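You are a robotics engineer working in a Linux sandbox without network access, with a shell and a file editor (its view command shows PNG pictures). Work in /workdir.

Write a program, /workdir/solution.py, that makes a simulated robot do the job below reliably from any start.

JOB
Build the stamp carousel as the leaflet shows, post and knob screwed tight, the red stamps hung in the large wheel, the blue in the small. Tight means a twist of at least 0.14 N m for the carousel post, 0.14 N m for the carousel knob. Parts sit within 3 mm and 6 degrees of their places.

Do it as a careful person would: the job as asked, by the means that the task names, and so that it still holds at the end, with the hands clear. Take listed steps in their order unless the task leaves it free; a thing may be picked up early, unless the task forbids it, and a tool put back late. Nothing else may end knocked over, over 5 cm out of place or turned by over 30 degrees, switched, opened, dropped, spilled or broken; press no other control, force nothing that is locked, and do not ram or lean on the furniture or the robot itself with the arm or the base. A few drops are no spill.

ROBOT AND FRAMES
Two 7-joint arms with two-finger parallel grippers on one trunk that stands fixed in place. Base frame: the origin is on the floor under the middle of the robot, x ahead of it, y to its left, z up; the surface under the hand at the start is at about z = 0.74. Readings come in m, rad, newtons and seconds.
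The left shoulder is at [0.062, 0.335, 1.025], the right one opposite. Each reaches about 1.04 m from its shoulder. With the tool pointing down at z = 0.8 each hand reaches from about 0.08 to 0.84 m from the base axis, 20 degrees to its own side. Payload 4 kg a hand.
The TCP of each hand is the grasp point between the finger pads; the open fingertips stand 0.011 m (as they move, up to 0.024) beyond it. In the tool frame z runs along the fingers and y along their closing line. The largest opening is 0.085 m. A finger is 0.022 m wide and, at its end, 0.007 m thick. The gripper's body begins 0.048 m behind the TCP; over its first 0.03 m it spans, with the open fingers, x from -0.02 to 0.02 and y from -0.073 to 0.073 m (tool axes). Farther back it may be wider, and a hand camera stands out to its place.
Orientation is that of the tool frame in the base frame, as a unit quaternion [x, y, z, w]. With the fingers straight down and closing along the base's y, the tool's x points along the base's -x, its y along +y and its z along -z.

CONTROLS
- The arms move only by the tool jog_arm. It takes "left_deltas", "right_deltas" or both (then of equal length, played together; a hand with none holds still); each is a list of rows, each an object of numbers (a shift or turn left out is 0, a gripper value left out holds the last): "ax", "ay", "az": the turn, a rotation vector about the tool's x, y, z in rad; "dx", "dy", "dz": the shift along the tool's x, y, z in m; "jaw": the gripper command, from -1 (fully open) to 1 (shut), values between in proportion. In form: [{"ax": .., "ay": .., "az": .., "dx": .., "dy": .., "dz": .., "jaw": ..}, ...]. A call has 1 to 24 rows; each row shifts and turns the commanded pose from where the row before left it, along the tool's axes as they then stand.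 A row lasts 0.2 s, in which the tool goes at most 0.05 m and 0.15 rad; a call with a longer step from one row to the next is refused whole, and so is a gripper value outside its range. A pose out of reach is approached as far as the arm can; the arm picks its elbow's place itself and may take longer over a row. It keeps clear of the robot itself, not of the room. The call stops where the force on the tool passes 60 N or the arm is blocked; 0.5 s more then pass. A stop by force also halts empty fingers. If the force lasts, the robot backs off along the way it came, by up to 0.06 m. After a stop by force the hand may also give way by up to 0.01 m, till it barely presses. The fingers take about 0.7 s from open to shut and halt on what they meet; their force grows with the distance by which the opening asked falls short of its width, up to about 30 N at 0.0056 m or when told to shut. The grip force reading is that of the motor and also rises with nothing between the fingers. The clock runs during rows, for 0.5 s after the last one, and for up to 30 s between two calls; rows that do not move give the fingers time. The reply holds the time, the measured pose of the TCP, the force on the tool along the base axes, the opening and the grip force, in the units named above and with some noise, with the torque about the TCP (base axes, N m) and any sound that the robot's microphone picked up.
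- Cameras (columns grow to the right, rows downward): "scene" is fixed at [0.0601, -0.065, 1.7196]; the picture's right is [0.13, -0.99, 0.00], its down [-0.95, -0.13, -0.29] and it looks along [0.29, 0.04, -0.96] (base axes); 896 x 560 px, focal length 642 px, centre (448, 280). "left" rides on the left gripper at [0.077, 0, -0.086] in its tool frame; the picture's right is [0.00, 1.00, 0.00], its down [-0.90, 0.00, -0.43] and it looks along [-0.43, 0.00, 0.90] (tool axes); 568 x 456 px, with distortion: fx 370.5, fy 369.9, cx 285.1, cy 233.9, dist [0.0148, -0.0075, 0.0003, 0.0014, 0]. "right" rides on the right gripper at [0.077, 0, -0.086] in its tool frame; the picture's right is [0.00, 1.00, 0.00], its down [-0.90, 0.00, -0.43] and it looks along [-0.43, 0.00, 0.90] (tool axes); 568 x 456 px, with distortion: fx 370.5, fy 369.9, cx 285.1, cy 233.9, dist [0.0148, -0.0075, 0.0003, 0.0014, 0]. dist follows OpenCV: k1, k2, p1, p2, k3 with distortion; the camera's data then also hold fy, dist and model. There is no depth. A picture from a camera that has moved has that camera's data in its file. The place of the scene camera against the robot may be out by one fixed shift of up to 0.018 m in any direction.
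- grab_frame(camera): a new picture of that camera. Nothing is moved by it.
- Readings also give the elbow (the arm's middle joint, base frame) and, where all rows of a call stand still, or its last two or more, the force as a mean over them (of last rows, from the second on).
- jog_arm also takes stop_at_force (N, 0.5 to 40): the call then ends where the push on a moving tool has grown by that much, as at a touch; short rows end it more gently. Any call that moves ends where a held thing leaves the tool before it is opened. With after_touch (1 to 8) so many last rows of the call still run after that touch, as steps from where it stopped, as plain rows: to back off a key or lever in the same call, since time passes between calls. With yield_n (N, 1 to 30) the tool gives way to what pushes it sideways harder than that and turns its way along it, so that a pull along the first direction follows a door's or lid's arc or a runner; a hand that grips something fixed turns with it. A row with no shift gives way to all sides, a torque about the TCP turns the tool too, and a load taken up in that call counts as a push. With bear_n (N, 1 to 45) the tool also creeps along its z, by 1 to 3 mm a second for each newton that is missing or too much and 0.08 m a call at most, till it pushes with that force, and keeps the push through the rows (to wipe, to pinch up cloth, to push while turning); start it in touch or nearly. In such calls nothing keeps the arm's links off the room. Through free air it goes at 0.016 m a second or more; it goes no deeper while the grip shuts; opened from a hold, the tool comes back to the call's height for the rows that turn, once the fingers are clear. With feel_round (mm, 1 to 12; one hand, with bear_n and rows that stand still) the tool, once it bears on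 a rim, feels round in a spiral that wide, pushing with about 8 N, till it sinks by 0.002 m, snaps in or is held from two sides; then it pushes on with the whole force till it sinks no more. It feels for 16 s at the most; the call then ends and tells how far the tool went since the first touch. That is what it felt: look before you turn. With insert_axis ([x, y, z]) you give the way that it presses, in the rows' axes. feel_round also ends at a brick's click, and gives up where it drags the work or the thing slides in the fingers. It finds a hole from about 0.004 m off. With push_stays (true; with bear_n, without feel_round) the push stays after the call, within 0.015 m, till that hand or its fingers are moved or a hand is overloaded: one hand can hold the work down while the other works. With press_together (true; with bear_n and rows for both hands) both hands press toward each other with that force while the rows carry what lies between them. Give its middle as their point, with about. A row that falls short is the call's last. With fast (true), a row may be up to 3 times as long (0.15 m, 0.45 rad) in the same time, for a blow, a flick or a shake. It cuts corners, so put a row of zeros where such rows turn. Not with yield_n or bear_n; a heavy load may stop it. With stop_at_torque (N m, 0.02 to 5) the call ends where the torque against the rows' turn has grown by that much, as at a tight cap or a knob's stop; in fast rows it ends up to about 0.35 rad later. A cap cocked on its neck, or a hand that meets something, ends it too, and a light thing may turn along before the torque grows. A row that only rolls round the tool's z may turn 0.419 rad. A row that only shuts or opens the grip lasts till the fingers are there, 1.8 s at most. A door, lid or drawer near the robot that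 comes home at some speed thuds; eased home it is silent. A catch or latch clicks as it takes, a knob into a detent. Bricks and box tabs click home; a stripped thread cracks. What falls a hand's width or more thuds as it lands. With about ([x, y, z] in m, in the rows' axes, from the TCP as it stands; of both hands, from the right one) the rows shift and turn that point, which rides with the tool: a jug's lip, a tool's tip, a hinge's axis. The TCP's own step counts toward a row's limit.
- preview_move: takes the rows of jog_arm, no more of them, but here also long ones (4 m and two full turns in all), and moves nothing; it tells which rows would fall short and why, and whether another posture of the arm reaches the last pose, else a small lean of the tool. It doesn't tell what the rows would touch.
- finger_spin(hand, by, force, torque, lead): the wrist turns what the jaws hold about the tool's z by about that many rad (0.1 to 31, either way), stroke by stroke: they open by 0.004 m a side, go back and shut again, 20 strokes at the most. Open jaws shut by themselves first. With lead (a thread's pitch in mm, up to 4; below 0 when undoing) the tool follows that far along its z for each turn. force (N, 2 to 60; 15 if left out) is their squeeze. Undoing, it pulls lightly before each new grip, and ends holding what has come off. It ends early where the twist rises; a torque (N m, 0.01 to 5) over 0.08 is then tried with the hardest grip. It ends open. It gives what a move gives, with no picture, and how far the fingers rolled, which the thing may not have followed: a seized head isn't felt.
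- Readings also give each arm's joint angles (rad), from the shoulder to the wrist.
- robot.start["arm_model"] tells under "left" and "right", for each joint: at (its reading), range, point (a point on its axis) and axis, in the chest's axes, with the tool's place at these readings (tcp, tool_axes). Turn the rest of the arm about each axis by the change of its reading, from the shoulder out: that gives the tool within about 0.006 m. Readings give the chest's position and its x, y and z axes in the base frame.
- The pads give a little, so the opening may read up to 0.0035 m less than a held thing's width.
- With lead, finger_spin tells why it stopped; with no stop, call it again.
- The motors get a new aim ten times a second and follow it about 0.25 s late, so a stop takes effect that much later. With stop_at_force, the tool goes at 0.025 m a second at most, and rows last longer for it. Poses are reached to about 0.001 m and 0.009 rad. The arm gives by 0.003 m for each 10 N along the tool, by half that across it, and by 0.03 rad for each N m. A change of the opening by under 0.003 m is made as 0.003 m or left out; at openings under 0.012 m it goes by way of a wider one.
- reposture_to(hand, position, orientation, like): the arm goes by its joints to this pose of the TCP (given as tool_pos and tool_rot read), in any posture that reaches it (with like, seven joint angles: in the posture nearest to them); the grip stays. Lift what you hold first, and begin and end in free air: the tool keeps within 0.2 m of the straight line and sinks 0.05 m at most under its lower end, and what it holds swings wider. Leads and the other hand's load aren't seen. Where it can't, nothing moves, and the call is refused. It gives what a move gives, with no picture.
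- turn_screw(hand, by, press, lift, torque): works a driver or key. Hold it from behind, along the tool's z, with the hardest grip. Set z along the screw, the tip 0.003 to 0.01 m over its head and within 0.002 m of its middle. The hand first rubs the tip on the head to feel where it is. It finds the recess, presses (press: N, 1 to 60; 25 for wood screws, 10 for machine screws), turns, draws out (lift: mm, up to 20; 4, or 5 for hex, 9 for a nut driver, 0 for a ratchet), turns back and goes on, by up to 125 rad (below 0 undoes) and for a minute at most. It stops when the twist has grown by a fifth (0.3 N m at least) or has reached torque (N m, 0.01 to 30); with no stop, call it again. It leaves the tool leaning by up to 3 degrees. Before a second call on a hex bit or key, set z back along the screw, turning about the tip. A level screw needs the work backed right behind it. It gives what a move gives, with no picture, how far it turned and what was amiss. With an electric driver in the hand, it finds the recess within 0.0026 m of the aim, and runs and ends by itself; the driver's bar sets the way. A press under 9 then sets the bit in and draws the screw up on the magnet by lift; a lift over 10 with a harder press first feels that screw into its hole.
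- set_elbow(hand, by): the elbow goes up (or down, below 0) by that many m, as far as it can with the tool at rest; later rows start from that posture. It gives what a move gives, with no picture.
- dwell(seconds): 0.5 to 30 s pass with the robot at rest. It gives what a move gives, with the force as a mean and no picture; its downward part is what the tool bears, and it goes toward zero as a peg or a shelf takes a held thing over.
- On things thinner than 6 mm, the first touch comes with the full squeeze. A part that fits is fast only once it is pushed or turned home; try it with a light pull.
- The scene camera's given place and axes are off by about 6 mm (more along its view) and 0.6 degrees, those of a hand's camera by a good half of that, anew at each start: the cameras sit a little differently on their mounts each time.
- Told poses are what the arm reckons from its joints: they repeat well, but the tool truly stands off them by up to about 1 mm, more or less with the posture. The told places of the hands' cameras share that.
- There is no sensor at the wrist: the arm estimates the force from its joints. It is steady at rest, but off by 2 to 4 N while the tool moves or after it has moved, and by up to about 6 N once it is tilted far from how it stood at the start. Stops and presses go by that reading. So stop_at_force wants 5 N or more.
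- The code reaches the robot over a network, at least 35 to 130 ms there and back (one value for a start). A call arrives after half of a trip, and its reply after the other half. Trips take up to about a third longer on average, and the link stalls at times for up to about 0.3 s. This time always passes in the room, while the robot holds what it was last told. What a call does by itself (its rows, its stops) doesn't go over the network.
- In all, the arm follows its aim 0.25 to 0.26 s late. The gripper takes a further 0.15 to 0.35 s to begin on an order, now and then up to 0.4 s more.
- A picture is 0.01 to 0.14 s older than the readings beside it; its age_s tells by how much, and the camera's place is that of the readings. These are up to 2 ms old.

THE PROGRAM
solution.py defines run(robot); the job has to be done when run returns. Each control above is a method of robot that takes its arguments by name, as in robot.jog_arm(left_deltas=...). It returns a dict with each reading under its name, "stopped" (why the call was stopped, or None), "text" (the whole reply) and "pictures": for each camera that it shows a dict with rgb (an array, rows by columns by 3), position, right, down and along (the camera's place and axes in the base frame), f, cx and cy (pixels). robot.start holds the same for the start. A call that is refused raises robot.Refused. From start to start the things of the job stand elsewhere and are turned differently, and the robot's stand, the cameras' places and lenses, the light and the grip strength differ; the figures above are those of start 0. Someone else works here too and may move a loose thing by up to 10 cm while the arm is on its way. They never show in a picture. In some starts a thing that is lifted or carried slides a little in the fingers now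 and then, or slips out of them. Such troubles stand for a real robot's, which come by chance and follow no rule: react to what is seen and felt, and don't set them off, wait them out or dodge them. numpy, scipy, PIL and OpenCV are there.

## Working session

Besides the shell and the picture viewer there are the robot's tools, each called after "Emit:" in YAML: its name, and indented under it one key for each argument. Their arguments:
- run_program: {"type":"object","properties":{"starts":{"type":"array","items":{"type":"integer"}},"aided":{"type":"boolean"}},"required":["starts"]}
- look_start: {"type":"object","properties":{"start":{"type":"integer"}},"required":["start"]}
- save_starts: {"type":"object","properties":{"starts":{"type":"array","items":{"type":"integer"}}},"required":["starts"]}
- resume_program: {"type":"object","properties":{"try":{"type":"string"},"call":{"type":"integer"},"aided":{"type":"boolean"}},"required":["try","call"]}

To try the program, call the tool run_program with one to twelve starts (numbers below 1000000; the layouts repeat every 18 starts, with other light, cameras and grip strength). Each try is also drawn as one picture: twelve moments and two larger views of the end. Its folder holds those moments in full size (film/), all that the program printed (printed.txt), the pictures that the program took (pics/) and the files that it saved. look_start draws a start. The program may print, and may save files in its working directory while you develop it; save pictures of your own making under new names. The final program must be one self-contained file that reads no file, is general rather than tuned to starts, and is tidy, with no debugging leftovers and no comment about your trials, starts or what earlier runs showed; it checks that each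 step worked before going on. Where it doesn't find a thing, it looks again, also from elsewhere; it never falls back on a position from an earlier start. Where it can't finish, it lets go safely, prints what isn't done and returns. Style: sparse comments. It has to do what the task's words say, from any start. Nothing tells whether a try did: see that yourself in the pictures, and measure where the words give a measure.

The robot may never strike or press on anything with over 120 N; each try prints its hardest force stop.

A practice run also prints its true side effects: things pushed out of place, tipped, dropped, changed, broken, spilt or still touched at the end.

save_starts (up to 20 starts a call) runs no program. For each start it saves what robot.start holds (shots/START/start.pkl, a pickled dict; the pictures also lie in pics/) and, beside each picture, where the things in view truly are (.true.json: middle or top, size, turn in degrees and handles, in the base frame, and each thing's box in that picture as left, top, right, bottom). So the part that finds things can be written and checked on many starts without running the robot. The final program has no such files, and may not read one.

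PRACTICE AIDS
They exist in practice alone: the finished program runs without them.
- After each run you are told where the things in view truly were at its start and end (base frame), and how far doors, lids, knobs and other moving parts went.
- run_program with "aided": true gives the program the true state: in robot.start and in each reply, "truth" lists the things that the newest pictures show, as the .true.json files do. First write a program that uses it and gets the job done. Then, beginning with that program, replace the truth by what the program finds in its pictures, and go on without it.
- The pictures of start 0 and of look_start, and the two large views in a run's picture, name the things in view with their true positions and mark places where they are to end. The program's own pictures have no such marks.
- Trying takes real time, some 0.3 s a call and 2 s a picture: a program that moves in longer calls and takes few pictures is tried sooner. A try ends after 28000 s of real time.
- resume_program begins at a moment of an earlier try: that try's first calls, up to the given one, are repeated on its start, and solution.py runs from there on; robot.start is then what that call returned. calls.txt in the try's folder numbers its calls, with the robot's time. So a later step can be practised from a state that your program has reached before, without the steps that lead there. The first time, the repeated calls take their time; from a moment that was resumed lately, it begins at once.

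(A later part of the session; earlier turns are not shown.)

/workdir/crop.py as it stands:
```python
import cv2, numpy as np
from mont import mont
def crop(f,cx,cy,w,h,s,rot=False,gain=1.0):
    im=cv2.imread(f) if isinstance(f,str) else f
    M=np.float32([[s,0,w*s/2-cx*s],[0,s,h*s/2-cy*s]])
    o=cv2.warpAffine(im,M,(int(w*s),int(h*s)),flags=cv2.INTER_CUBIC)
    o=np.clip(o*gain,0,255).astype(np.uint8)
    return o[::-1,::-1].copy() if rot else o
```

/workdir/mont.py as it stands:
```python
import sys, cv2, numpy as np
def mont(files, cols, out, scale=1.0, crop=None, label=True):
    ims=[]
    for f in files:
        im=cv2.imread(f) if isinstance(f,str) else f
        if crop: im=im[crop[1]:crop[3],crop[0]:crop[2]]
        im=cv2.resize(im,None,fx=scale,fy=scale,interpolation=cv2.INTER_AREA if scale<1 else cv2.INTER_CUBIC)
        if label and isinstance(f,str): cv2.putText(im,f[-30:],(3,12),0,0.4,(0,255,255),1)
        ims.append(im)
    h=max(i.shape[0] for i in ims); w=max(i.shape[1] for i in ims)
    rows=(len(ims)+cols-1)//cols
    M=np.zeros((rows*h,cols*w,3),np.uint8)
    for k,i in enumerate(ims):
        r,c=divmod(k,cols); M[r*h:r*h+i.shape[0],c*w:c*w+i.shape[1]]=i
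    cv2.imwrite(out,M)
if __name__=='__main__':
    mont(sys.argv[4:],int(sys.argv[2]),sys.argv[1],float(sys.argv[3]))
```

View /workdir/view/m0.png

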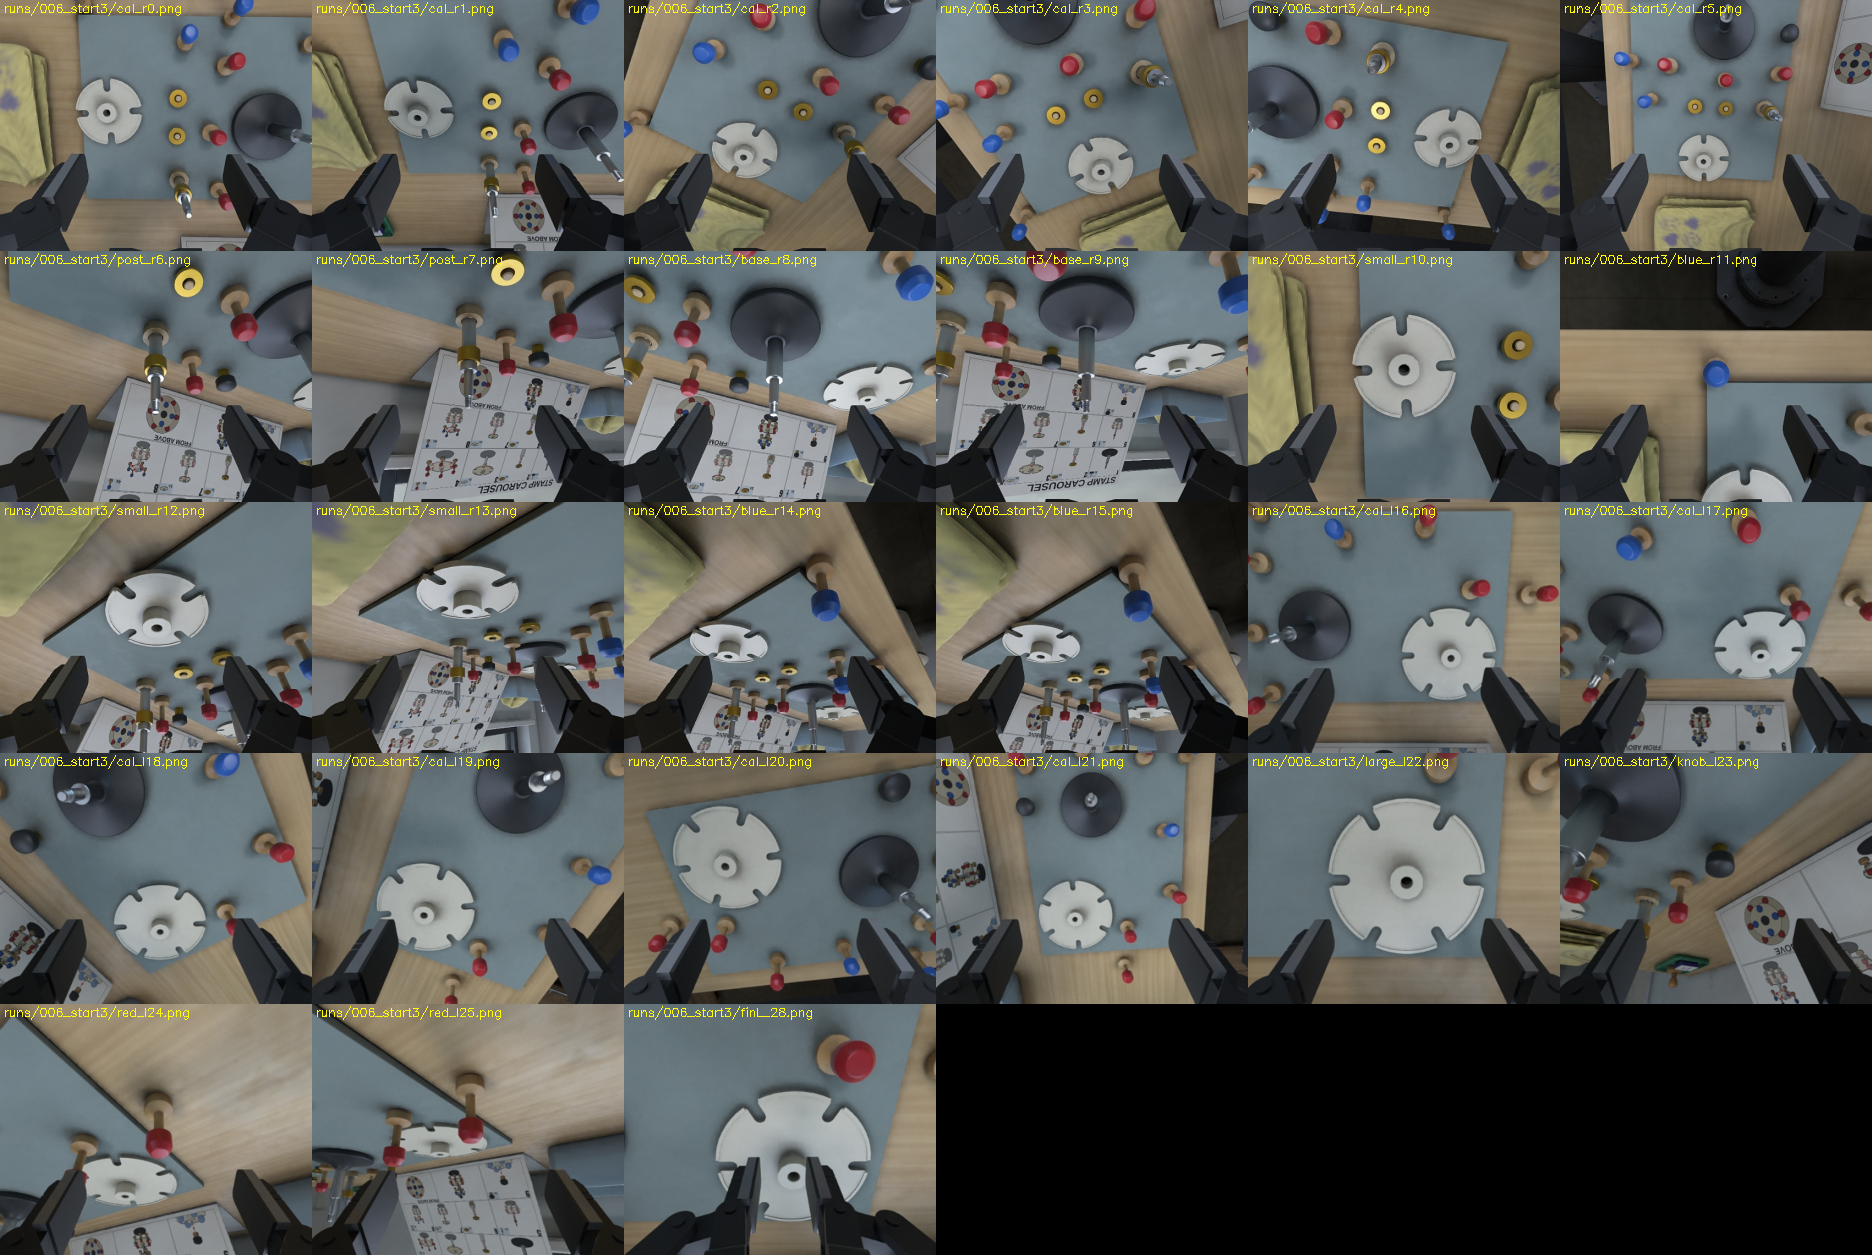

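```bash
cd /workdir; cat > dev/v0.py <<'E'
import numpy as np, cv2, pickle, glob, re
from scipy.spatial.transform import Rotation as Rot
from scipy.ndimage import gaussian_filter1d
np.set_printoptions(precision=3, suppress=True, linewidth=200)
MM=1e-3
def rv(v): return Rot.from_rotvec(v).as_matrix()
def rz(a): return rv([0,0,a])
def unit(v): return v/(np.linalg.norm(v,axis=-1,keepdims=True)+1e-12)
TINT={'red':(1,-1,0),'blue':(-1,0,1),'wood':(1,0,-1),'brass':(.5,.5,-1),'light':(.4,.3,.3),'dark':(-.3,-.35,-.35),'mat':(-1,0,1),'steel':(0,0,0)}
TINTS=np.array(list(TINT.values()),float); TID={k:i for i,k in enumerate(TINT)}
class View:
    def __init__(s,P,eye):
        s.img=P['rgb'].astype(np.float32); s.P=P
        s.C0=np.array(P['position']); s.R0=Rot.from_matrix(np.array([P['right'],P['down'],P['along']])).as_matrix()
        s.f=np.array([P['f'],P.get('fy',P['f'])]); s.c=np.array([P['cx'],P['cy']]); s.dist=np.array(P.get('dist',np.zeros(5)))
        s.eye=eye; s.off=np.zeros(6); s.update()
    def update(s):
        e=s.eye+s.off
        s.C=s.C0+s.R0.T@e[:3]; s.R=rv(e[3:]).T@s.R0
    def project(s,P):
        c=(P-s.C)@s.R.T; z=np.maximum(c[...,2],1e-3); x,y=c[...,0]/z,c[...,1]/z
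        k1,k2,p1,p2,k3=s.dist; r=np.minimum(x*x+y*y,2.0); g=1+r*(k1+r*(k2+r*k3))
        return np.stack([x*g+2*p1*x*y+p2*(r+2*x*x),y*g+p1*(r+2*y*y)+2*p2*x*y],-1)*s.f+s.c+PIX
    def ray(s,uv):
        K=np.array([[s.f[0],0,s.c[0]+PIX],[0,s.f[1],s.c[1]+PIX],[0,0,1]])
        xy=cv2.undistortPoints(np.array(uv,float).reshape(-1,1,2),K,s.dist).reshape(-1,2)
        return unit(np.c_[xy,np.ones(len(xy))]@s.R)
    def hit(s,uv,z):
        d=s.ray(uv); return s.C+d*((z-s.C[2])/d[:,2])[:,None]
PIX=-0.5
def revolve(prof,cam,step):
    prof=np.array(prof,float)*MM
    p=np.r_[[[0,prof[0,1]]],prof,[[0,prof[-1,1]]]]
    d=unit(np.diff(p,axis=0)); n=np.c_[d[:,1],-d[:,0]]
    D,a0=np.hypot(cam[0],cam[1])+1e-9,np.arctan2(cam[1],cam[0])
    out=[]
    for i in range(1,len(p)-1):
        r,z=p[i]; m=max(12,int(2*np.pi*r/step)); a=np.arange(m)*2*np.pi/m
        fa,fb=[n[j,0]*(D*np.cos(a)-r)+n[j,1]*(cam[2]-z)>0 for j in (i-1,i)]
        a=a[fa!=fb]+a0; c,s_,o=np.cos(a),np.sin(a),0*a; nn=n[i-1]+n[i]
        out.append(np.c_[r*c,r*s_,z+o,-s_,c,o,nn[0]*c,nn[0]*s_,nn[1]+o])
        if i<len(p)-2 and n[i,0]>0.05:
            k=(n[i,0]*r-n[i,1]*(cam[2]-z))/(n[i,0]*D)
            if abs(k)<1:
                L=np.linalg.norm(p[i+1]-p[i]); sinv=np.sqrt(max(1-(d[i,1]*(cam[2]-z)/np.hypot(D,cam[2]-z))**2,0.01))
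                m=max(1,int(L*sinv/step)); t=(np.arange(m)+.5)/m
                q=p[i]+t[:,None]*(p[i+1]-p[i]); o=0*t
                for a in (a0+np.arccos(k),a0-np.arccos(k)):
                    c,s_=np.cos(a),np.sin(a)
                    out.append(np.c_[q[:,0]*c,q[:,0]*s_,q[:,1],d[i,0]*c+o,d[i,0]*s_+o,d[i,1]+o,n[i,0]*c+o,n[i,0]*s_+o,n[i,1]+o])
    return np.vstack(out)
def ring(r,z,step):
    m=max(12,int(2*np.pi*r*MM/step)); a=np.arange(m)*2*np.pi/m; c,s_,o=np.cos(a),np.sin(a),0*a
    return np.c_[r*MM*c,r*MM*s_,z*MM+o,-s_,c,o,c,s_,o]
def edges(view,uv,nrm,tint,reach):
    t=np.arange(-reach-4,reach+4.01,0.5); tan=nrm[:,::-1]*[1,-1]
    prof=0
    for k in (-1,0,1):
        g=((uv+k*tan)[:,None]+t[None,:,None]*nrm[:,None]).astype(np.float32)
        prof=prof+cv2.remap(view.img,g[...,0],g[...,1],cv2.INTER_LINEAR,borderMode=cv2.BORDER_REPLICATE)/3
    lg=-gaussian_filter1d(np.log(prof+12),2,axis=1,order=1)
    w=TINTS[tint]; score=np.einsum('ntc,nc->nt',lg,w)
    free=~w.any(1); score[free]=np.linalg.norm(lg[free],axis=2)*0.5
    i=np.argmax(score*np.exp(-0.5*(t/reach)**2)*(abs(t)<=reach),1); n=np.arange(len(uv))
    lin=gaussian_filter1d(prof,2,axis=1,order=1)
    g=np.einsum('ntc,nc->nt',lin,unit(lin[n,i]))
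    j=np.clip(i[:,None]+np.arange(-3,4),1,len(t)-2); j=j[n,np.argmax(g[n[:,None],j],1)]
    a,b,c=g[n,j-1],g[n,j],g[n,j+1]
    off=t[j]+0.25*np.clip((a-c)/np.minimum(a-2*b+c,-1e-6),-1,1)
    return off,np.clip((score[n,i]-0.008)/0.02,0,1)*(b>=a)*(b>=c)
def blocked(P,cam,r,z0,z1):
    d=cam-P; dz=np.where(abs(d[:,2])<1e-9,1e-9,d[:,2])
    ta,tb=(z0-P[:,2])/dz,(z1-P[:,2])/dz; lo,hi=np.maximum(np.minimum(ta,tb),0),np.minimum(np.maximum(ta,tb),1)
    t=np.clip(-(P[:,:2]*d[:,:2]).sum(1)/((d[:,:2]**2).sum(1)+1e-12),lo,hi)
    return (lo<hi)&(np.linalg.norm(P[:,:2]+t[:,None]*d[:,:2],axis=1)<r)
E
cat > dev/meas.py <<'E'
exec(open('dev/v0.py').read())
from scipy.optimize import least_squares
# shape parameters (mm)
S=dict(LR=75,SR=52.5,plate=5,rim=6.5,hub=14,hubz=22,bore=5.5,sw=5.5,Ls=61,Ss=38.5,
 hr=11,hz0=43,hz1=55,hr2=7,hz2=62,nr=4.5,fr=14,fb=12,fz0=2,fz1=12,fz2=15,
 wr=14,wz0=8,wz1=13,br=53.5,bz=8,bz2=20,br2=11,cr=8,cz=80,pr=5,pz=108,tr=4,tz=120,
 kr=15,kz0=13,kz1=26,kr2=10,kz2=31,kir=8,qr0=12.5,qz0=52,qz1=68,qr=8,qz2=75,qz3=103,qz4=114,cupr=16,cupz=12,
 mx0=-165,mx1=115,my0=-300,my1=300)
def pieces(kind,S):
    g=type('g',(),S)
    if kind in('red','blue'):
        f=g.fr if kind=='red' else g.fb
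        return [(kind,[(g.hr,g.hz0),(g.hr,g.hz1),(g.hr2,g.hz2)]),('wood',[(g.nr,g.fz2),(g.nr,g.hz0)]),('wood',[(f,g.fz0),(f,g.fz1),(g.nr,g.fz2)])]
    if kind=='washer': return [('brass',[(g.wr,g.wz0),(g.wr,g.wz1)])]
    if kind=='base': return [('dark',[(g.br,0),(g.br,g.bz),(g.br2,g.bz2)]),('steel',[(g.cr,g.bz2),(g.cr,g.cz)]),('steel',[(g.pr,g.cz),(g.pr,g.pz)]),('steel',[(g.tr,g.pz),(g.tr,g.tz)])]
    if kind=='knob': return [('dark',[(g.kr,g.kz0),(g.kr,g.kz1),(g.kr2,g.kz2),(1,33)]),('brass',[(g.kir,0),(g.kir,g.kz0)])]
    if kind=='post': return [('wood',[(g.cupr,0),(g.cupr,g.cupz)]),('steel',[(g.qr,g.cupz),(g.qr,g.qz0)]),('brass',[(g.qr0,g.qz0),(g.qr0,g.qz1)]),('steel',[(g.qr,g.qz1),(g.qr,g.qz2)]),('steel',[(g.pr,g.qz2),(g.pr,g.qz3)]),('steel',[(g.tr,g.qz3),(g.tr,g.qz4)])]
    if kind in('large','small'): return [('steel',[(g.hub,g.plate),(g.hub,g.hubz)])]
    return []
def outline(kind,S,cam,step):
    g=type('g',(),S); ps=pieces(kind,S); out=[]
    for i,(m,p) in enumerate(ps):
        e=revolve(p,cam,step); out.append((e,m,i))
    if kind in('large','small'):
        R,n,s=(g.LR,6,g.Ls) if kind=='large' else (g.SR,4,g.Ss)
        e=ring(R,g.rim,step); a=np.arctan2(e[:,1],e[:,0]); e=e[abs((a+np.pi/n)%(2*np.pi/n)-np.pi/n)>9/R]
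        u=np.linspace(np.pi/2,3*np.pi/2,9); o=0*u
        sl=[np.c_[(s+g.sw*np.cos(u))*MM,g.sw*np.sin(u)*MM,g.plate*MM+o,-np.sin(u),np.cos(u),o,-np.cos(u),-np.sin(u),o]]
        x=np.linspace(s+2,R-5,4); o=0*x
        sl+=[np.c_[x*MM,k*g.sw*MM+o,g.plate*MM+o,1+o,o,o,o,-k+o,o] for k in(-1,1)]
        sl=np.vstack(sl)
        e=np.vstack([e]+[(sl.reshape(-1,3)@rz(k*2*np.pi/n).T).reshape(-1,9) for k in range(n)])
        e=e[(unit(cam-e[:,:3])*e[:,6:]).sum(1)<0.03]
        out+=[(e,'light',-1),(ring(g.bore,g.hubz,step),'dark',0)]
    if kind=='mat':
        es=[]
        for ax,val,sg in((0,g.mx0,-1),(0,g.mx1,1),(1,g.my0,-1),(1,g.my1,1)):
            t=np.arange(-290,290,8) if ax==0 else np.arange(-155,105,8); e=np.zeros((len(t),9)); e[:,ax]=val*MM; e[:,1-ax]=t*MM; e[:,4-ax]=1; e[:,6+ax]=sg; es.append(e)
        e=np.vstack(es); out.append((e[(unit(cam-e[:,:3])*e[:,6:]).sum(1)<0.03],'mat',-1))
    return out
def finger_mask(v):
    m=np.zeros(v.img.shape[:2],np.uint8); w=v.P['w']/2
    for k in(-1,1):
        for (x,y0,y1,z0,z1) in((.013,w-.002,w+.014,-.03,.026-0.013*(w/.0425)**2),(.022,w-.01,.075,-.06,-.015)):
            c=np.array([[a,k*b,d] for a in(-x,x) for b in(y0,y1) for d in(z0,z1)])@v.P['tR'].T+v.P['tp']
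            cv2.fillConvexPoly(m,cv2.convexHull(np.round(v.project(c)).astype(np.int32)),1)
    return cv2.dilate(m,np.ones((15,15)))
def contour(v,b,bodies,S):
    cam=(v.C-b['o'])@b['R']; step=3*np.linalg.norm(cam)/v.f[0]
    E,T,G,K=[],[],[],[]
    for gi,(e,m,i) in enumerate(outline(b['kind'],S,cam,step)):
        E.append(e); T+= [TID[m]]*len(e); G+=[i]*len(e); K+=[gi]*len(e)
    E=np.vstack(E);T=np.array(T);G=np.array(G);K=np.array(K)
    P=E[:,:3]@b['R'].T+b['o']; uv=v.project(P); h,w=v.img.shape[:2]
    ok=(uv[:,0]>6)&(uv[:,0]<w-6)&(uv[:,1]>6)&(uv[:,1]<h-10)&((P-v.C)@v.R[2]>0.03)&(np.linalg.norm(P-v.C,axis=1)<0.5)
    if not ok.any(): return None
    ok[ok]=v.mask[uv[ok,1].astype(int),uv[ok,0].astype(int)]==0
    for o in bodies:
        Pl=(P-o['o'])@o['R']; cl=(v.C-o['o'])@o['R']
        for i,(m,p) in enumerate(pieces(o['kind'],S)):
            p=np.array(p)*MM; mg=0.0007 if o is b else 0.002
            ok&=~(blocked(Pl,cl,p[:,0].max()+mg,p[0,1]-mg/2,(p[-1,1] if m!='dark' else p[1,1])+mg/2)&~((G==i)&(o is b)))
    if ok.sum()<4: return None
    E,T,P,uv,K=E[ok],T[ok],P[ok],uv[ok],K[ok]
    tn=unit(v.project(P+1e-4*E[:,3:6]@b['R'].T)-uv); n=tn[:,::-1]*[1,-1]
    n*=np.sign(((v.project(P+1e-4*E[:,6:]@b['R'].T)-uv)*n).sum(1))[:,None]
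    return P,uv,n,T,E,K,step
def shape_jac(v,b,c,S,names):
    P,uv,n,T,E,K,step=c; cam=(v.C-b['o'])@b['R']; J=np.zeros((len(P),len(names)))
    o0=outline(b['kind'],S,cam,step)
    for k,nm in enumerate(names):
        if nm not in USES[b['kind']]: continue
        S2=dict(S); S2[nm]+=1e-3; o1=outline(b['kind'],S2,cam,step)
        for gi in set(K):
            a,bb=o0[gi][0],o1[gi][0]
            if a.shape!=bb.shape or np.array_equal(a,bb): continue
            m=K==gi; idx=np.argmin(np.linalg.norm(E[m,None,:3]-a[None,:,:3],axis=2),1)
            J[m,k]=np.clip(((v.project(bb[idx,:3]@b['R'].T+b['o'])-uv[m])*n[m]).sum(1)/1e-3,-6,6)
    return J
st='hr hz0 hz1 hr2 hz2 nr fz0 fz1 fz2 '; wh='plate rim hub hubz bore sw '
USES={k:v.split() for k,v in dict(red=st+'fr',blue=st+'fb',washer='wr wz0 wz1',base='br bz bz2 cr cz pr pz tr tz',knob='kr kz0 kz1 kr2 kz2 kir',post='qr0 qz0 qz1 qr qz2 qz3 qz4 cupr cupz pr tr',large=wh+'LR Ls',small=wh+'SR Ss',mat='mx0 mx1 my0 my1').items()}
def adjust(views,bodies,eyes,S,names,sched,so=(0.0004,0.0007)):
    S0=dict(S); nb,nv=len(bodies),len(views); N=6*nb+6*nv+12+len(names); oe=6*nb+6*nv
    for reach in sched:
        rows=[]
        for vi,v in enumerate(views):
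            v.draw=[]
            for bi,b in enumerate(bodies):
                c=contour(v,b,bodies,S)
                if c is None: continue
                P,uv,n,T=c[:4]; off,w=edges(v,uv,n,T,reach); v.draw.append((uv,n,off,w))
                g=np.stack([((v.project(P+1e-5*a)-uv)*n).sum(1)/1e-5 for a in np.eye(3)],1)
                J=np.zeros((len(P),N)); J[:,6*bi:6*bi+6]=np.c_[g,np.cross(P-b['o'],g)]
                jc=-np.c_[g@v.R.T,np.cross(P-v.C,g)@v.R.T]
                J[:,6*nb+6*vi:6*nb+6*vi+6]=jc; k=oe+6*(v.eye is eyes[1]); J[:,k:k+6]=jc
                if names: J[:,oe+12:]=shape_jac(v,b,c,S,names)
                rows.append((J,off,w*np.where(T==TID['steel'],0.3,1)))
        J,r,w=[np.concatenate(x) for x in zip(*rows)]
        sig=np.r_[np.concatenate([b['sig'] for b in bodies]),np.tile(np.repeat(so,3),nv),np.tile(np.repeat([.004,.008],3),2),np.full(len(names),3.)]
        cur=np.r_[np.concatenate([b.setdefault('d',np.zeros(6)) for b in bodies]),np.concatenate([v.off for v in views]),eyes[0],eyes[1],[S[k]-S0[k] for k in names]]
        x=np.zeros(N)
        for c in np.geomspace(reach,max(0.4,reach/6),4):
            ww=w/(1+((r-J@x)/c)**2)**2/0.8**2
            H=(J.T*ww)@J+np.diag(1/sig**2); x=np.linalg.solve(H,J.T@(ww*r)-cur/sig**2)
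        for bi,b in enumerate(bodies):
            d=x[6*bi:6*bi+6]; b['o']=b['o']+d[:3]; b['R']=rv(d[3:])@b['R']; b['d']+=d
        eyes[0]+=x[oe:oe+6]; eyes[1]+=x[oe+6:oe+12]
        for vi,v in enumerate(views): v.off+=x[6*nb+6*vi:6*nb+6*vi+6]; v.update()
        for k,nm in enumerate(names): S[nm]+=x[oe+12+k]
        print(reach,len(r),'med',np.median(abs(r[w>.5])).round(2),eyes[0]*1000,eyes[1]*1000)
    return np.sqrt(np.diag(np.linalg.inv(H)))[oe+12:]
def draw(v,s=3):
    im=cv2.resize(v.img[...,::-1].astype(np.uint8),None,fx=s,fy=s,interpolation=cv2.INTER_CUBIC)
    for uv,n,off,w in v.draw:
        for p,q,ww in zip(uv,uv+n*off[:,None],w):
            p=np.round((p+.5)*s-.5).astype(int); im[max(p[1],0):p[1]+2,max(p[0],0):p[0]+2]=(0,255,0) if ww>.3 else (255,0,255)
    return im
def load(d,pat='*_[lr]*.pkl'):
    eyes=[np.zeros(6),np.zeros(6)]; views=[]
    for f in sorted(glob.glob(d+pat),key=lambda f:int(re.findall(r'(\d+).pkl',f)[0])):
        P=pickle.load(open(f,'rb')); left=(f.split('_')[-1][0]=='l') if 'start3' in d else int(re.findall(r'(\d+).pkl',f)[0])>=12
        v=View(P,eyes[0 if left else 1]); v.mask=finger_mask(v); v.name=f.split('/')[-1][:-4]; views.append(v)
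    return views,eyes
def truth_bodies(n,base):
    import json; T={}
    for c in('scene','left','right'):
        for t in json.load(open(f'shots/{n}/pics/000_{c}.true.json'))['things']: T[tuple(t['centre'])]=t
    B=[]; sg=[.002,.002,1e-5,1e-5,1e-5,1e-5]
    for t in T.values():
        k=[x for x in('red','blue','washer','large','small','post','knob') if x in t['name']][0]
        if t['tilt']: continue
        z=t['foot_top_z'][0] if k!='washer' else .749
        B.append(dict(kind=k,o=np.r_[t['centre'][:2],z],R=rz(np.radians(t['yaw'])),sig=np.array(sg[:5]+[.05 if k in('large','small') else 1e-5]),true=t['centre']))
    B.append(dict(kind='base',o=np.r_[base,.749],R=np.eye(3),sig=np.array([.005,.005]+sg[2:]),true=base))
    B.append(dict(kind='mat',o=np.r_[base,.749],R=np.eye(3),sig=np.array(sg[2:3]*5+[.01]),true=base))
    return B
E
cat > t2.py <<'E'
exec(open('dev/meas.py').read())
views,eyes=load('runs/006_start3/'); B=truth_bodies(3,[.523,.065])
v=views[21]; print(v.name,v.hit([[285,85],[130,330],[127,150],[453,330],[450,150]],.749), v.hit([[285,85]],.869))
adjust(views,[b for b in B if b['kind'] not in('base','mat')],eyes,S,[],[10,8,5,3])
v=views[21]; print(v.hit([[130,330],[127,150],[453,330],[450,150],[280,362]],.749), v.hit([[285,85]],.869)); print(views[5].hit([[280,372]],.749))
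adjust(views,B,eyes,S,[],[3])
from mont import mont
mont([draw(views[i],1) for i in(5,21,8,7,12,25)],3,'view/m0.png')
E
time python3 t2.py
```

```text
cal_l21 [[0.519 0.048 0.749]
 [0.721 0.308 0.749]
 [0.689 0.101 0.749]
 [0.339 0.334 0.749]
 [0.351 0.124 0.749]] [[0.52  0.065 0.869]]
10 12244 med 3.83 [-1.511 -1.755  3.783 -1.775  3.489  1.751] [-1.024  3.601 -7.499 -7.91   5.924 -3.673]
8 12165 med 0.43 [-1.62  -1.746  4.316 -1.626  2.855  2.708] [-0.797  3.397 -6.537 -9.44   6.315 -5.311]
5 12212 med 0.36 [-1.656 -1.517  4.449 -0.844  2.84   2.932] [-0.765  3.485 -6.401 -9.181  6.369 -5.299]
3 12214 med 0.34 [-1.703 -1.236  4.584 -0.013  2.862  3.161] [-0.726  3.572 -6.301 -8.846  6.354 -5.148]
[[0.72  0.304 0.749]
 [0.687 0.1   0.749]
 [0.342 0.332 0.749]
 [0.353 0.124 0.749]
 [0.548 0.36  0.749]] [[0.521 0.065 0.869]]
[[ 0.532 -0.308  0.749]]
3 16026 med 0.4 [-1.737 -1.183  4.704  0.062  2.902  3.467] [-0.784  3.537 -6.093 -8.964  6.699 -4.744]
real	0m11.230s
user	0m11.613s
sys	0m0.594s
```

View /workdir/view/m0.png

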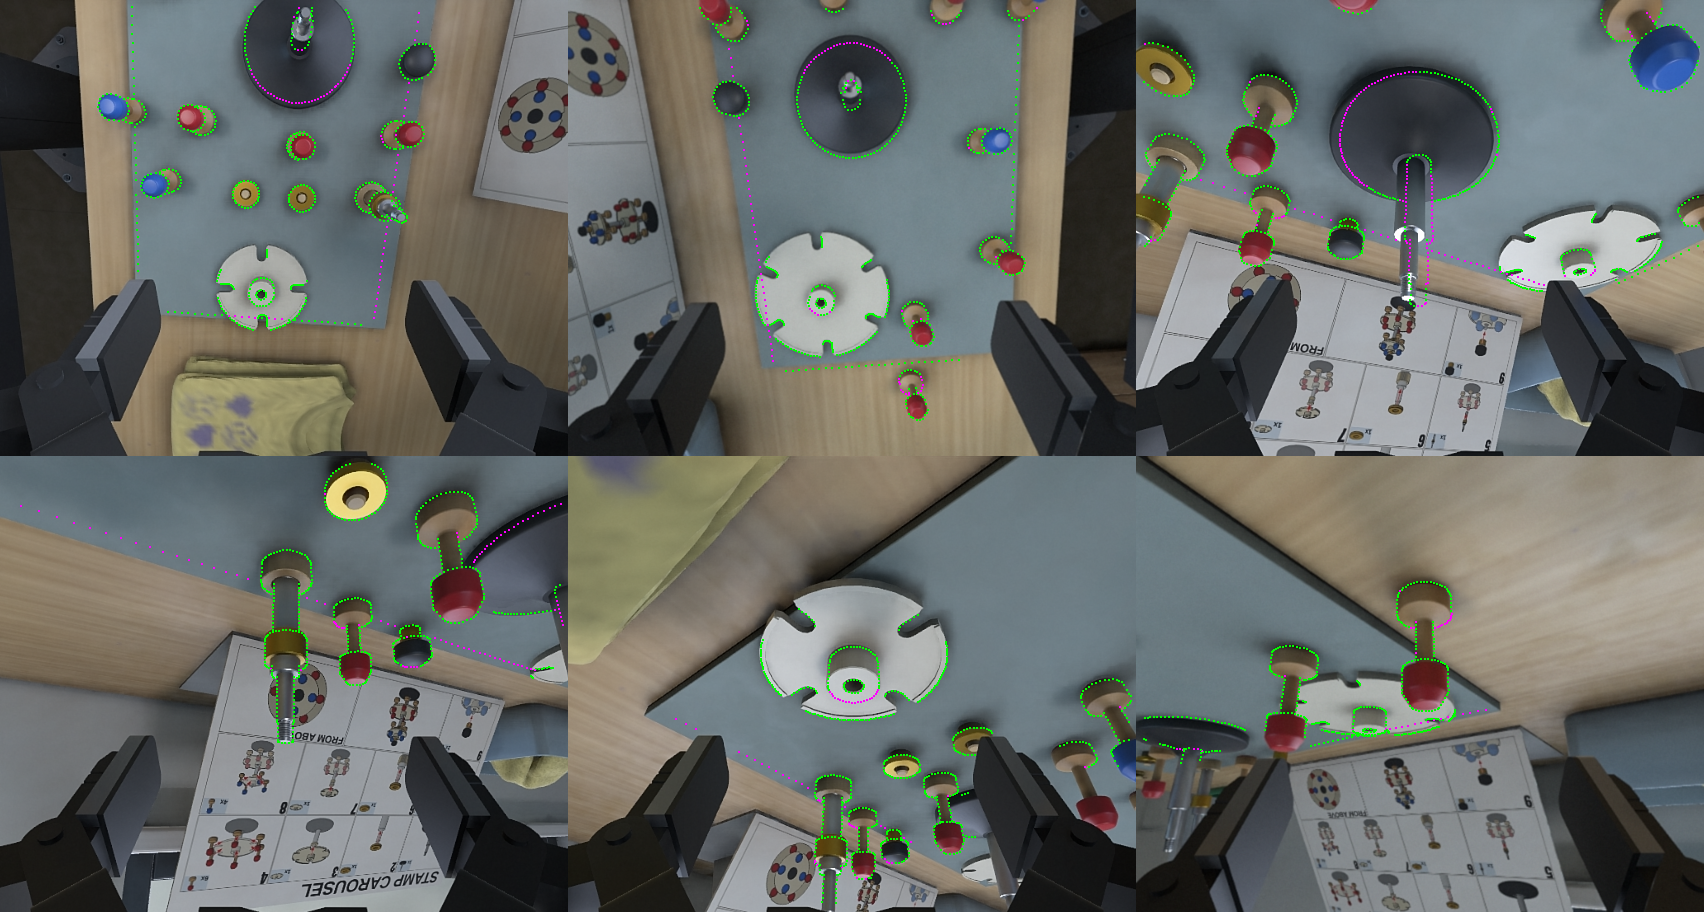

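```bash
cd /workdir; cat > t2.py <<'E'
exec(open('dev/meas.py').read())
views,eyes=load('runs/006_start3/'); B=truth_bodies(3,[.523,.060])
S.update(mx0=-167,mx1=130,my0=-300,my1=297,br=55)
adjust(views,[b for b in B if b['kind'] not in('base','mat')],eyes,S,[],[10,6])
B[-1]['sig'][:2]=0.003
names=[k for k in S if k not in('br2','mx0','my0')]
adjust(views,B,eyes,S,[],[6])
adjust(views,B,eyes,S,names,[6,4,3])
sd=adjust(views,B,eyes,S,names,[3,2,2])
print({k:round(float(S[k]),2) for k in names})
print('offs',np.std([v.off for v in views],0)*1000)
for b in B: print(b['kind'],(b['o'][:2]-b['true'][:2])*1000,end='; ')
print(B[-2]['o']*1000,B[-1]['o']*1000,B[-1]['d'])
pickle.dump((S,B,eyes,[v.off for v in views]),open('view/fit3.pkl','wb'))
from crop import *
def cr(i,x,y,w,h,s=3): return crop(draw(views[i],s),x*s,y*s,w*s,h*s,1,True,1.3)
mont([cr(9,275,180,150,270),cr(7,285,190,150,270),cr(25,288,180,150,270),cr(23,290,195,150,270)],4,'view/m0.png')
E
time python3 t2.py
```

```text
10 12244 med 3.83 [-1.511 -1.755  3.783 -1.775  3.489  1.751] [-1.024  3.601 -7.499 -7.91   5.924 -3.673]
6 12165 med 0.42 [-1.62  -1.612  4.398 -1.16   2.769  2.835] [-0.755  3.461 -6.46  -9.163  6.276 -5.165]
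6 16148 med 0.41 [-1.837 -1.639  5.513 -1.002  2.168  3.206] [-0.376  3.528 -5.318 -8.887  5.81  -5.291]
6 16170 med 0.37 [-2.046 -1.291  4.874 -0.084  3.409  3.555] [-0.44   3.358 -6.215 -9.605  5.615 -5.949]
4 16136 med 0.15 [-2.016 -1.204  4.828  0.195  3.339  3.591] [-0.429  3.425 -6.255 -9.386  5.601 -5.88 ]
3 16159 med 0.14 [-2.004 -1.163  4.818  0.328  3.321  3.602] [-0.424  3.46  -6.257 -9.292  5.619 -5.877]
3 16170 med 0.14 [-1.995 -1.151  4.803  0.364  3.3    3.596] [-0.428  3.466 -6.268 -9.276  5.624 -5.871]
2 16171 med 0.14 [-1.979 -1.105  4.77   0.508  3.275  3.585] [-0.424  3.508 -6.284 -9.16   5.636 -5.849]
2 16177 med 0.14 [-1.975 -1.1    4.769  0.521  3.261  3.579] [-0.423  3.514 -6.285 -9.143  5.633 -5.843]
{'LR': 75.04, 'SR': 52.82, 'plate': 4.81, 'rim': 6.42, 'hub': 14.83, 'hubz': 21.61, 'bore': 5.32, 'sw': 5.34, 'Ls': 60.37, 'Ss': 38.17, 'hr': 10.77, 'hz0': 44.0, 'hz1': 55.51, 'hr2': 7.14, 'hz2': 61.38, 'nr': 4.39, 'fr': 13.65, 'fb': 11.69, 'fz0': 1.03, 'fz1': 12.94, 'fz2': 15.35, 'wr': 13.48, 'wz0': 7.85, 'wz1': 12.96, 'br': 54.54, 'bz': 10.07, 'bz2': 25.61, 'cr': 8.92, 'cz': 79.45, 'pr': 4.91, 'pz': 107.29, 'tr': 3.1, 'tz': 118.94, 'kr': 14.64, 'kz0': 16.8, 'kz1': 28.29, 'kr2': 11.71, 'kz2': 30.96, 'kir': 8.69, 'qr0': 12.16, 'qz0': 50.24, 'qz1': 64.78, 'qr': 7.94, 'qz2': 75.57, 'qz3': 101.76, 'qz4': 113.2, 'cupr': 15.81, 'cupz': 13.69, 'mx1': 131.97, 'my1': 298.86}
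offs [0.217 0.244 0.212 0.424 0.239 0.339]
washer [ 0.798 -0.432]; large [-0.19  -0.192]; red [-0.369 -0.428]; red [-0.259 -0.84 ]; red [ 0.536 -0.624]; red [-0.601 -0.342]; red [ 0.657 -0.351]; red [ 0.633 -0.063]; washer [ 0.772 -0.54 ]; small [ 1.155 -0.407]; blue [ 0.126 -0.81 ]; blue [ 0.696 -0.827]; blue [ 0.413 -0.937]; blue [ 1.078 -0.95 ]; post [ 0.856 -0.102]; knob [ 0.435 -0.046]; base [ 0.453 -0.237]; mat [-1.934  0.311]; [523.453  59.763 749.004] [521.066  60.311 748.996] [-0.002  0.    -0.     0.     0.     0.003]
real	0m39.868s
user	0m42.056s
sys	0m1.136s
```

View /workdir/view/m0.png

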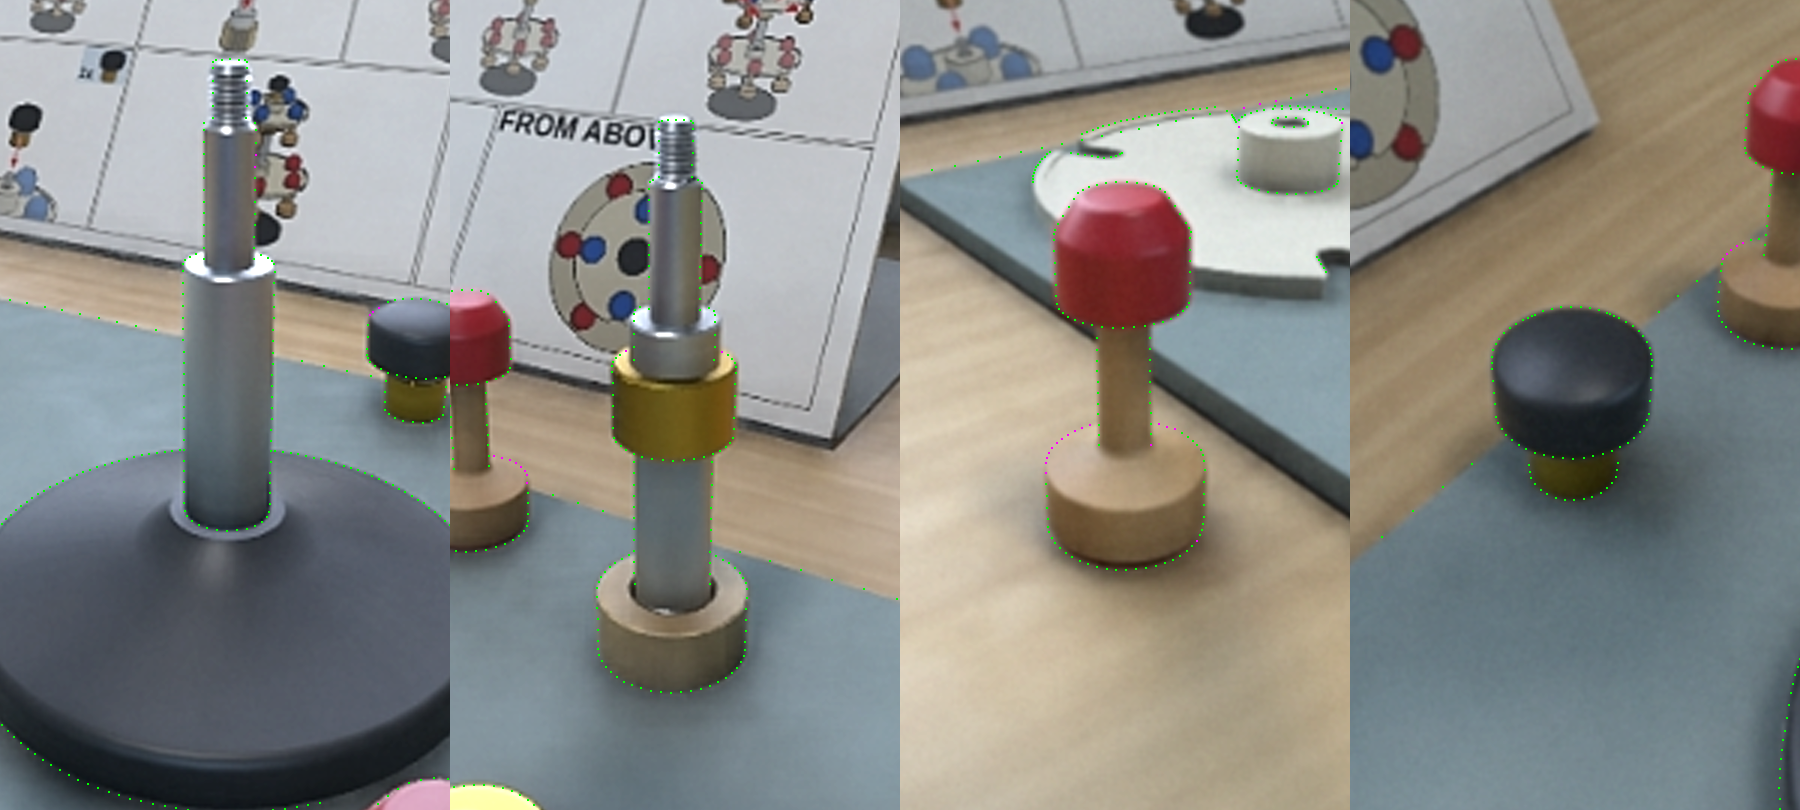

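```bash
cd /workdir; cat > t3.py <<'E'
exec(open('dev/meas.py').read())
S,B,eyes,offs=pickle.load(open('view/fit3.pkl','rb'))
from mont import mont
ims=[]
for j,ax in((0,0),(1,1),(2,1)):
    P=pickle.load(open(f'runs/005_start3/hand_{j}.pkl','rb')); p,R,w=pickle.load(open(f'runs/005_start3/hand_{j}.pose','rb'))
    v=View(P,eyes[1]); s=3
    a,z=np.meshgrid(np.arange(-110,110,1/s),np.arange(-220,40,1/s))
    L=np.zeros(a.shape+(3,)); L[...,ax]=a*MM; L[...,2]=z*MM
    uv=v.project(L@R.T+p).astype(np.float32)
    im=(255*(cv2.remap(v.img,uv[...,0],uv[...,1],cv2.INTER_CUBIC).clip(0,255)/255)**0.55)[...,::-1].astype(np.uint8).copy()
    o=im.copy()
    for g in range(-100,110,20): cv2.line(o,((g+110)*s,0),((g+110)*s,2000),(0,255,255),1); cv2.putText(im,str(g),((g+110)*s,12),0,.4,(0,0,255)); cv2.putText(o,str(g),((g+110)*s,12),0,.4,(0,0,255))
    for g in range(-200,40,20): cv2.line(o,(0,(g+220)*s),(2000,(g+220)*s),(0,255,255),1); cv2.putText(im,str(g),(0,(g+220)*s),0,.4,(0,0,255)); cv2.putText(o,str(g),(0,(g+220)*s),0,.4,(0,0,255))
    ims.append(cv2.addWeighted(im,.6,o,.4,0))
mont(ims,3,'view/m0.png')
E
python3 t3.py
```

```text
(no output)
```

View /workdir/view/m0.png

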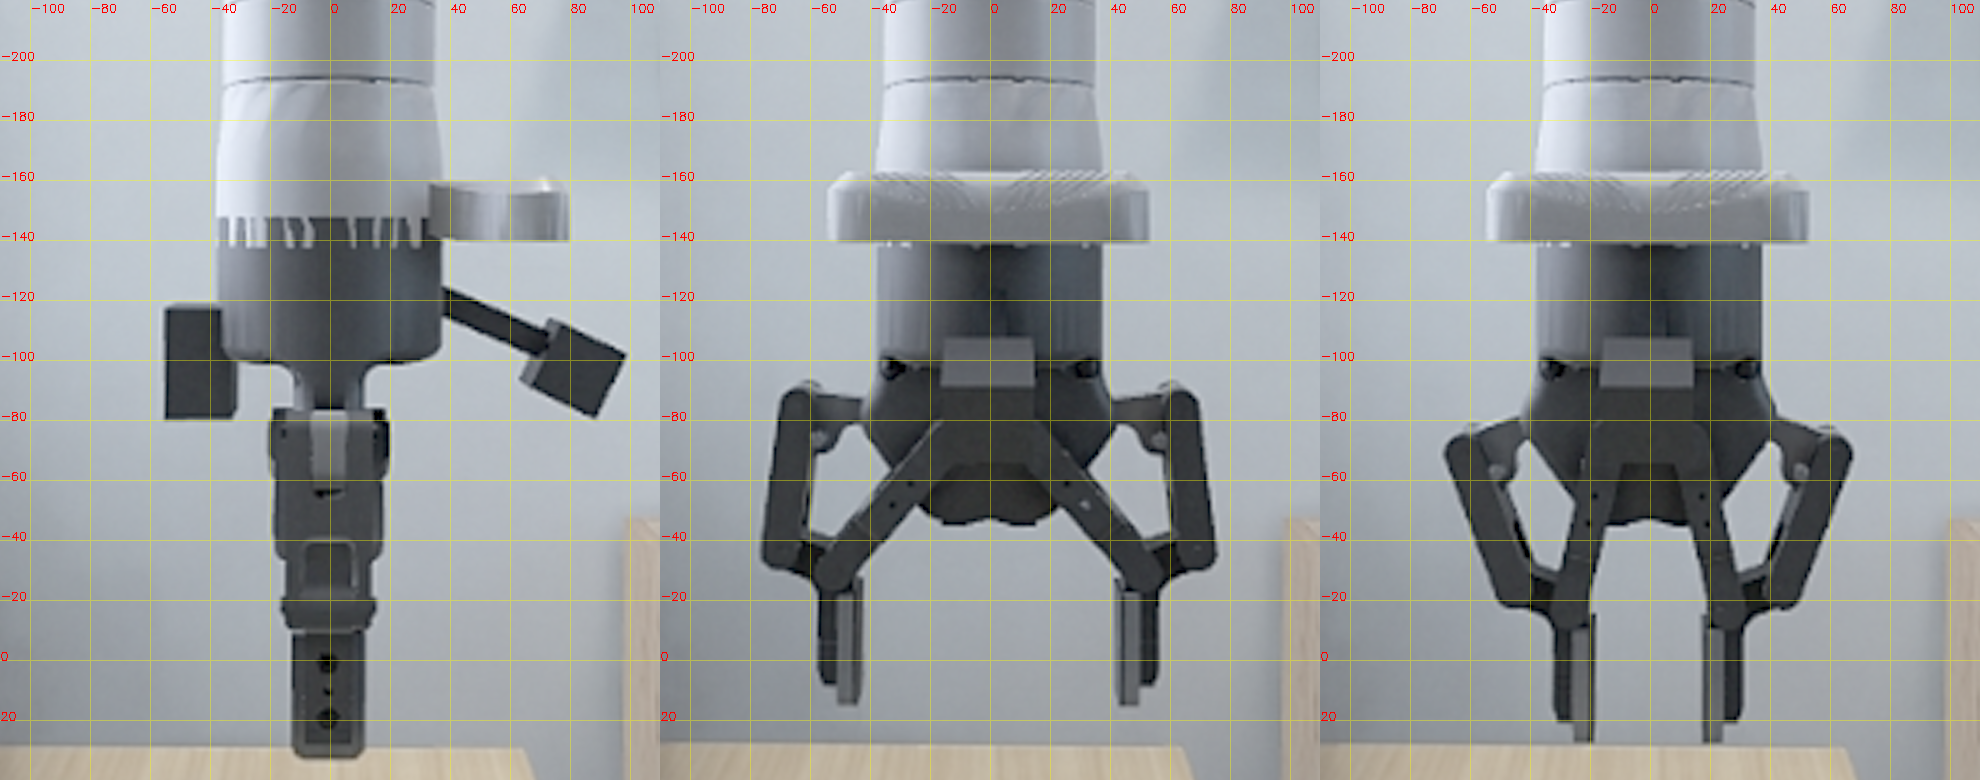

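```bash
cd /workdir; cat > t4.py <<'E'
exec(open('dev/meas.py').read())
import json
from mont import mont
ims=[]
for n in range(18):
    st=pickle.load(open(f'shots/{n}/start.pkl','rb'))
    T=[t for c in('scene','left','right') for t in json.load(open(f'shots/{n}/pics/000_{c}.true.json'))['things']]
    b=np.array([t for t in T if 'post' in t['name']][0]['centre'][:2])+[-.09,.14]
    v=View(st['pictures']['scene'],np.zeros(6))
    y,x=np.meshgrid(np.arange(.62,-.62,-.002),np.arange(.5,-.24,-.002))
    uv=v.project(np.stack([x+b[0],y+b[1],0*x+.74],-1)).astype(np.float32)
    im=cv2.remap(v.img,uv[...,0],uv[...,1],cv2.INTER_LINEAR)[...,::-1].astype(np.uint8).copy()
    for g in(.2,.3): cv2.line(im,(0,int((.5-g)/.002)),(620,int((.5-g)/.002)),(0,255,0),1)
    for g in(-.2,.2): cv2.line(im,(int((.62-g)/.002),0),(int((.62-g)/.002),200),(0,255,0),1)
    cv2.putText(im,f'{n} {b}',(3,15),0,.5,(0,255,255)); ims.append(im)
mont([ims[i] for i in(0,1,2,3,4,5,6,9,10,12,13,16)],3,'view/m0.png')
# leaflet corners from two pictures of start 3
S,B,eyes,offs=pickle.load(open('view/fit3.pkl','rb'))
st=pickle.load(open('shots/17/start.pkl','rb')); v=View(st['pictures']['scene'],np.zeros(6))
b=v.hit([[233,385],[385,208]],.742); print(b,np.linalg.norm(b[0]-b[1]))
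e=unit(b[1]-b[0])
for p,q in((b[0],[76,195]),(b[1],[295,42])):
    d=v.ray([q])[0]; t=((p-v.C)@e)/(d@e); top=v.C+t*d; print(top,np.linalg.norm(top-p),np.degrees(np.arctan2(np.hypot(*(top-p)[:2]),(top-p)[2])))
E
python3 t4.py
```

```text
[[ 0.727  0.297  0.742]
 [ 0.765 -0.1    0.742]] 0.39888779257297
[0.869 0.31  1.008] 0.30199346324388104 28.122317600435547
[ 0.895 -0.088  1.006] 0.29460152196778633 26.336194634503777
```

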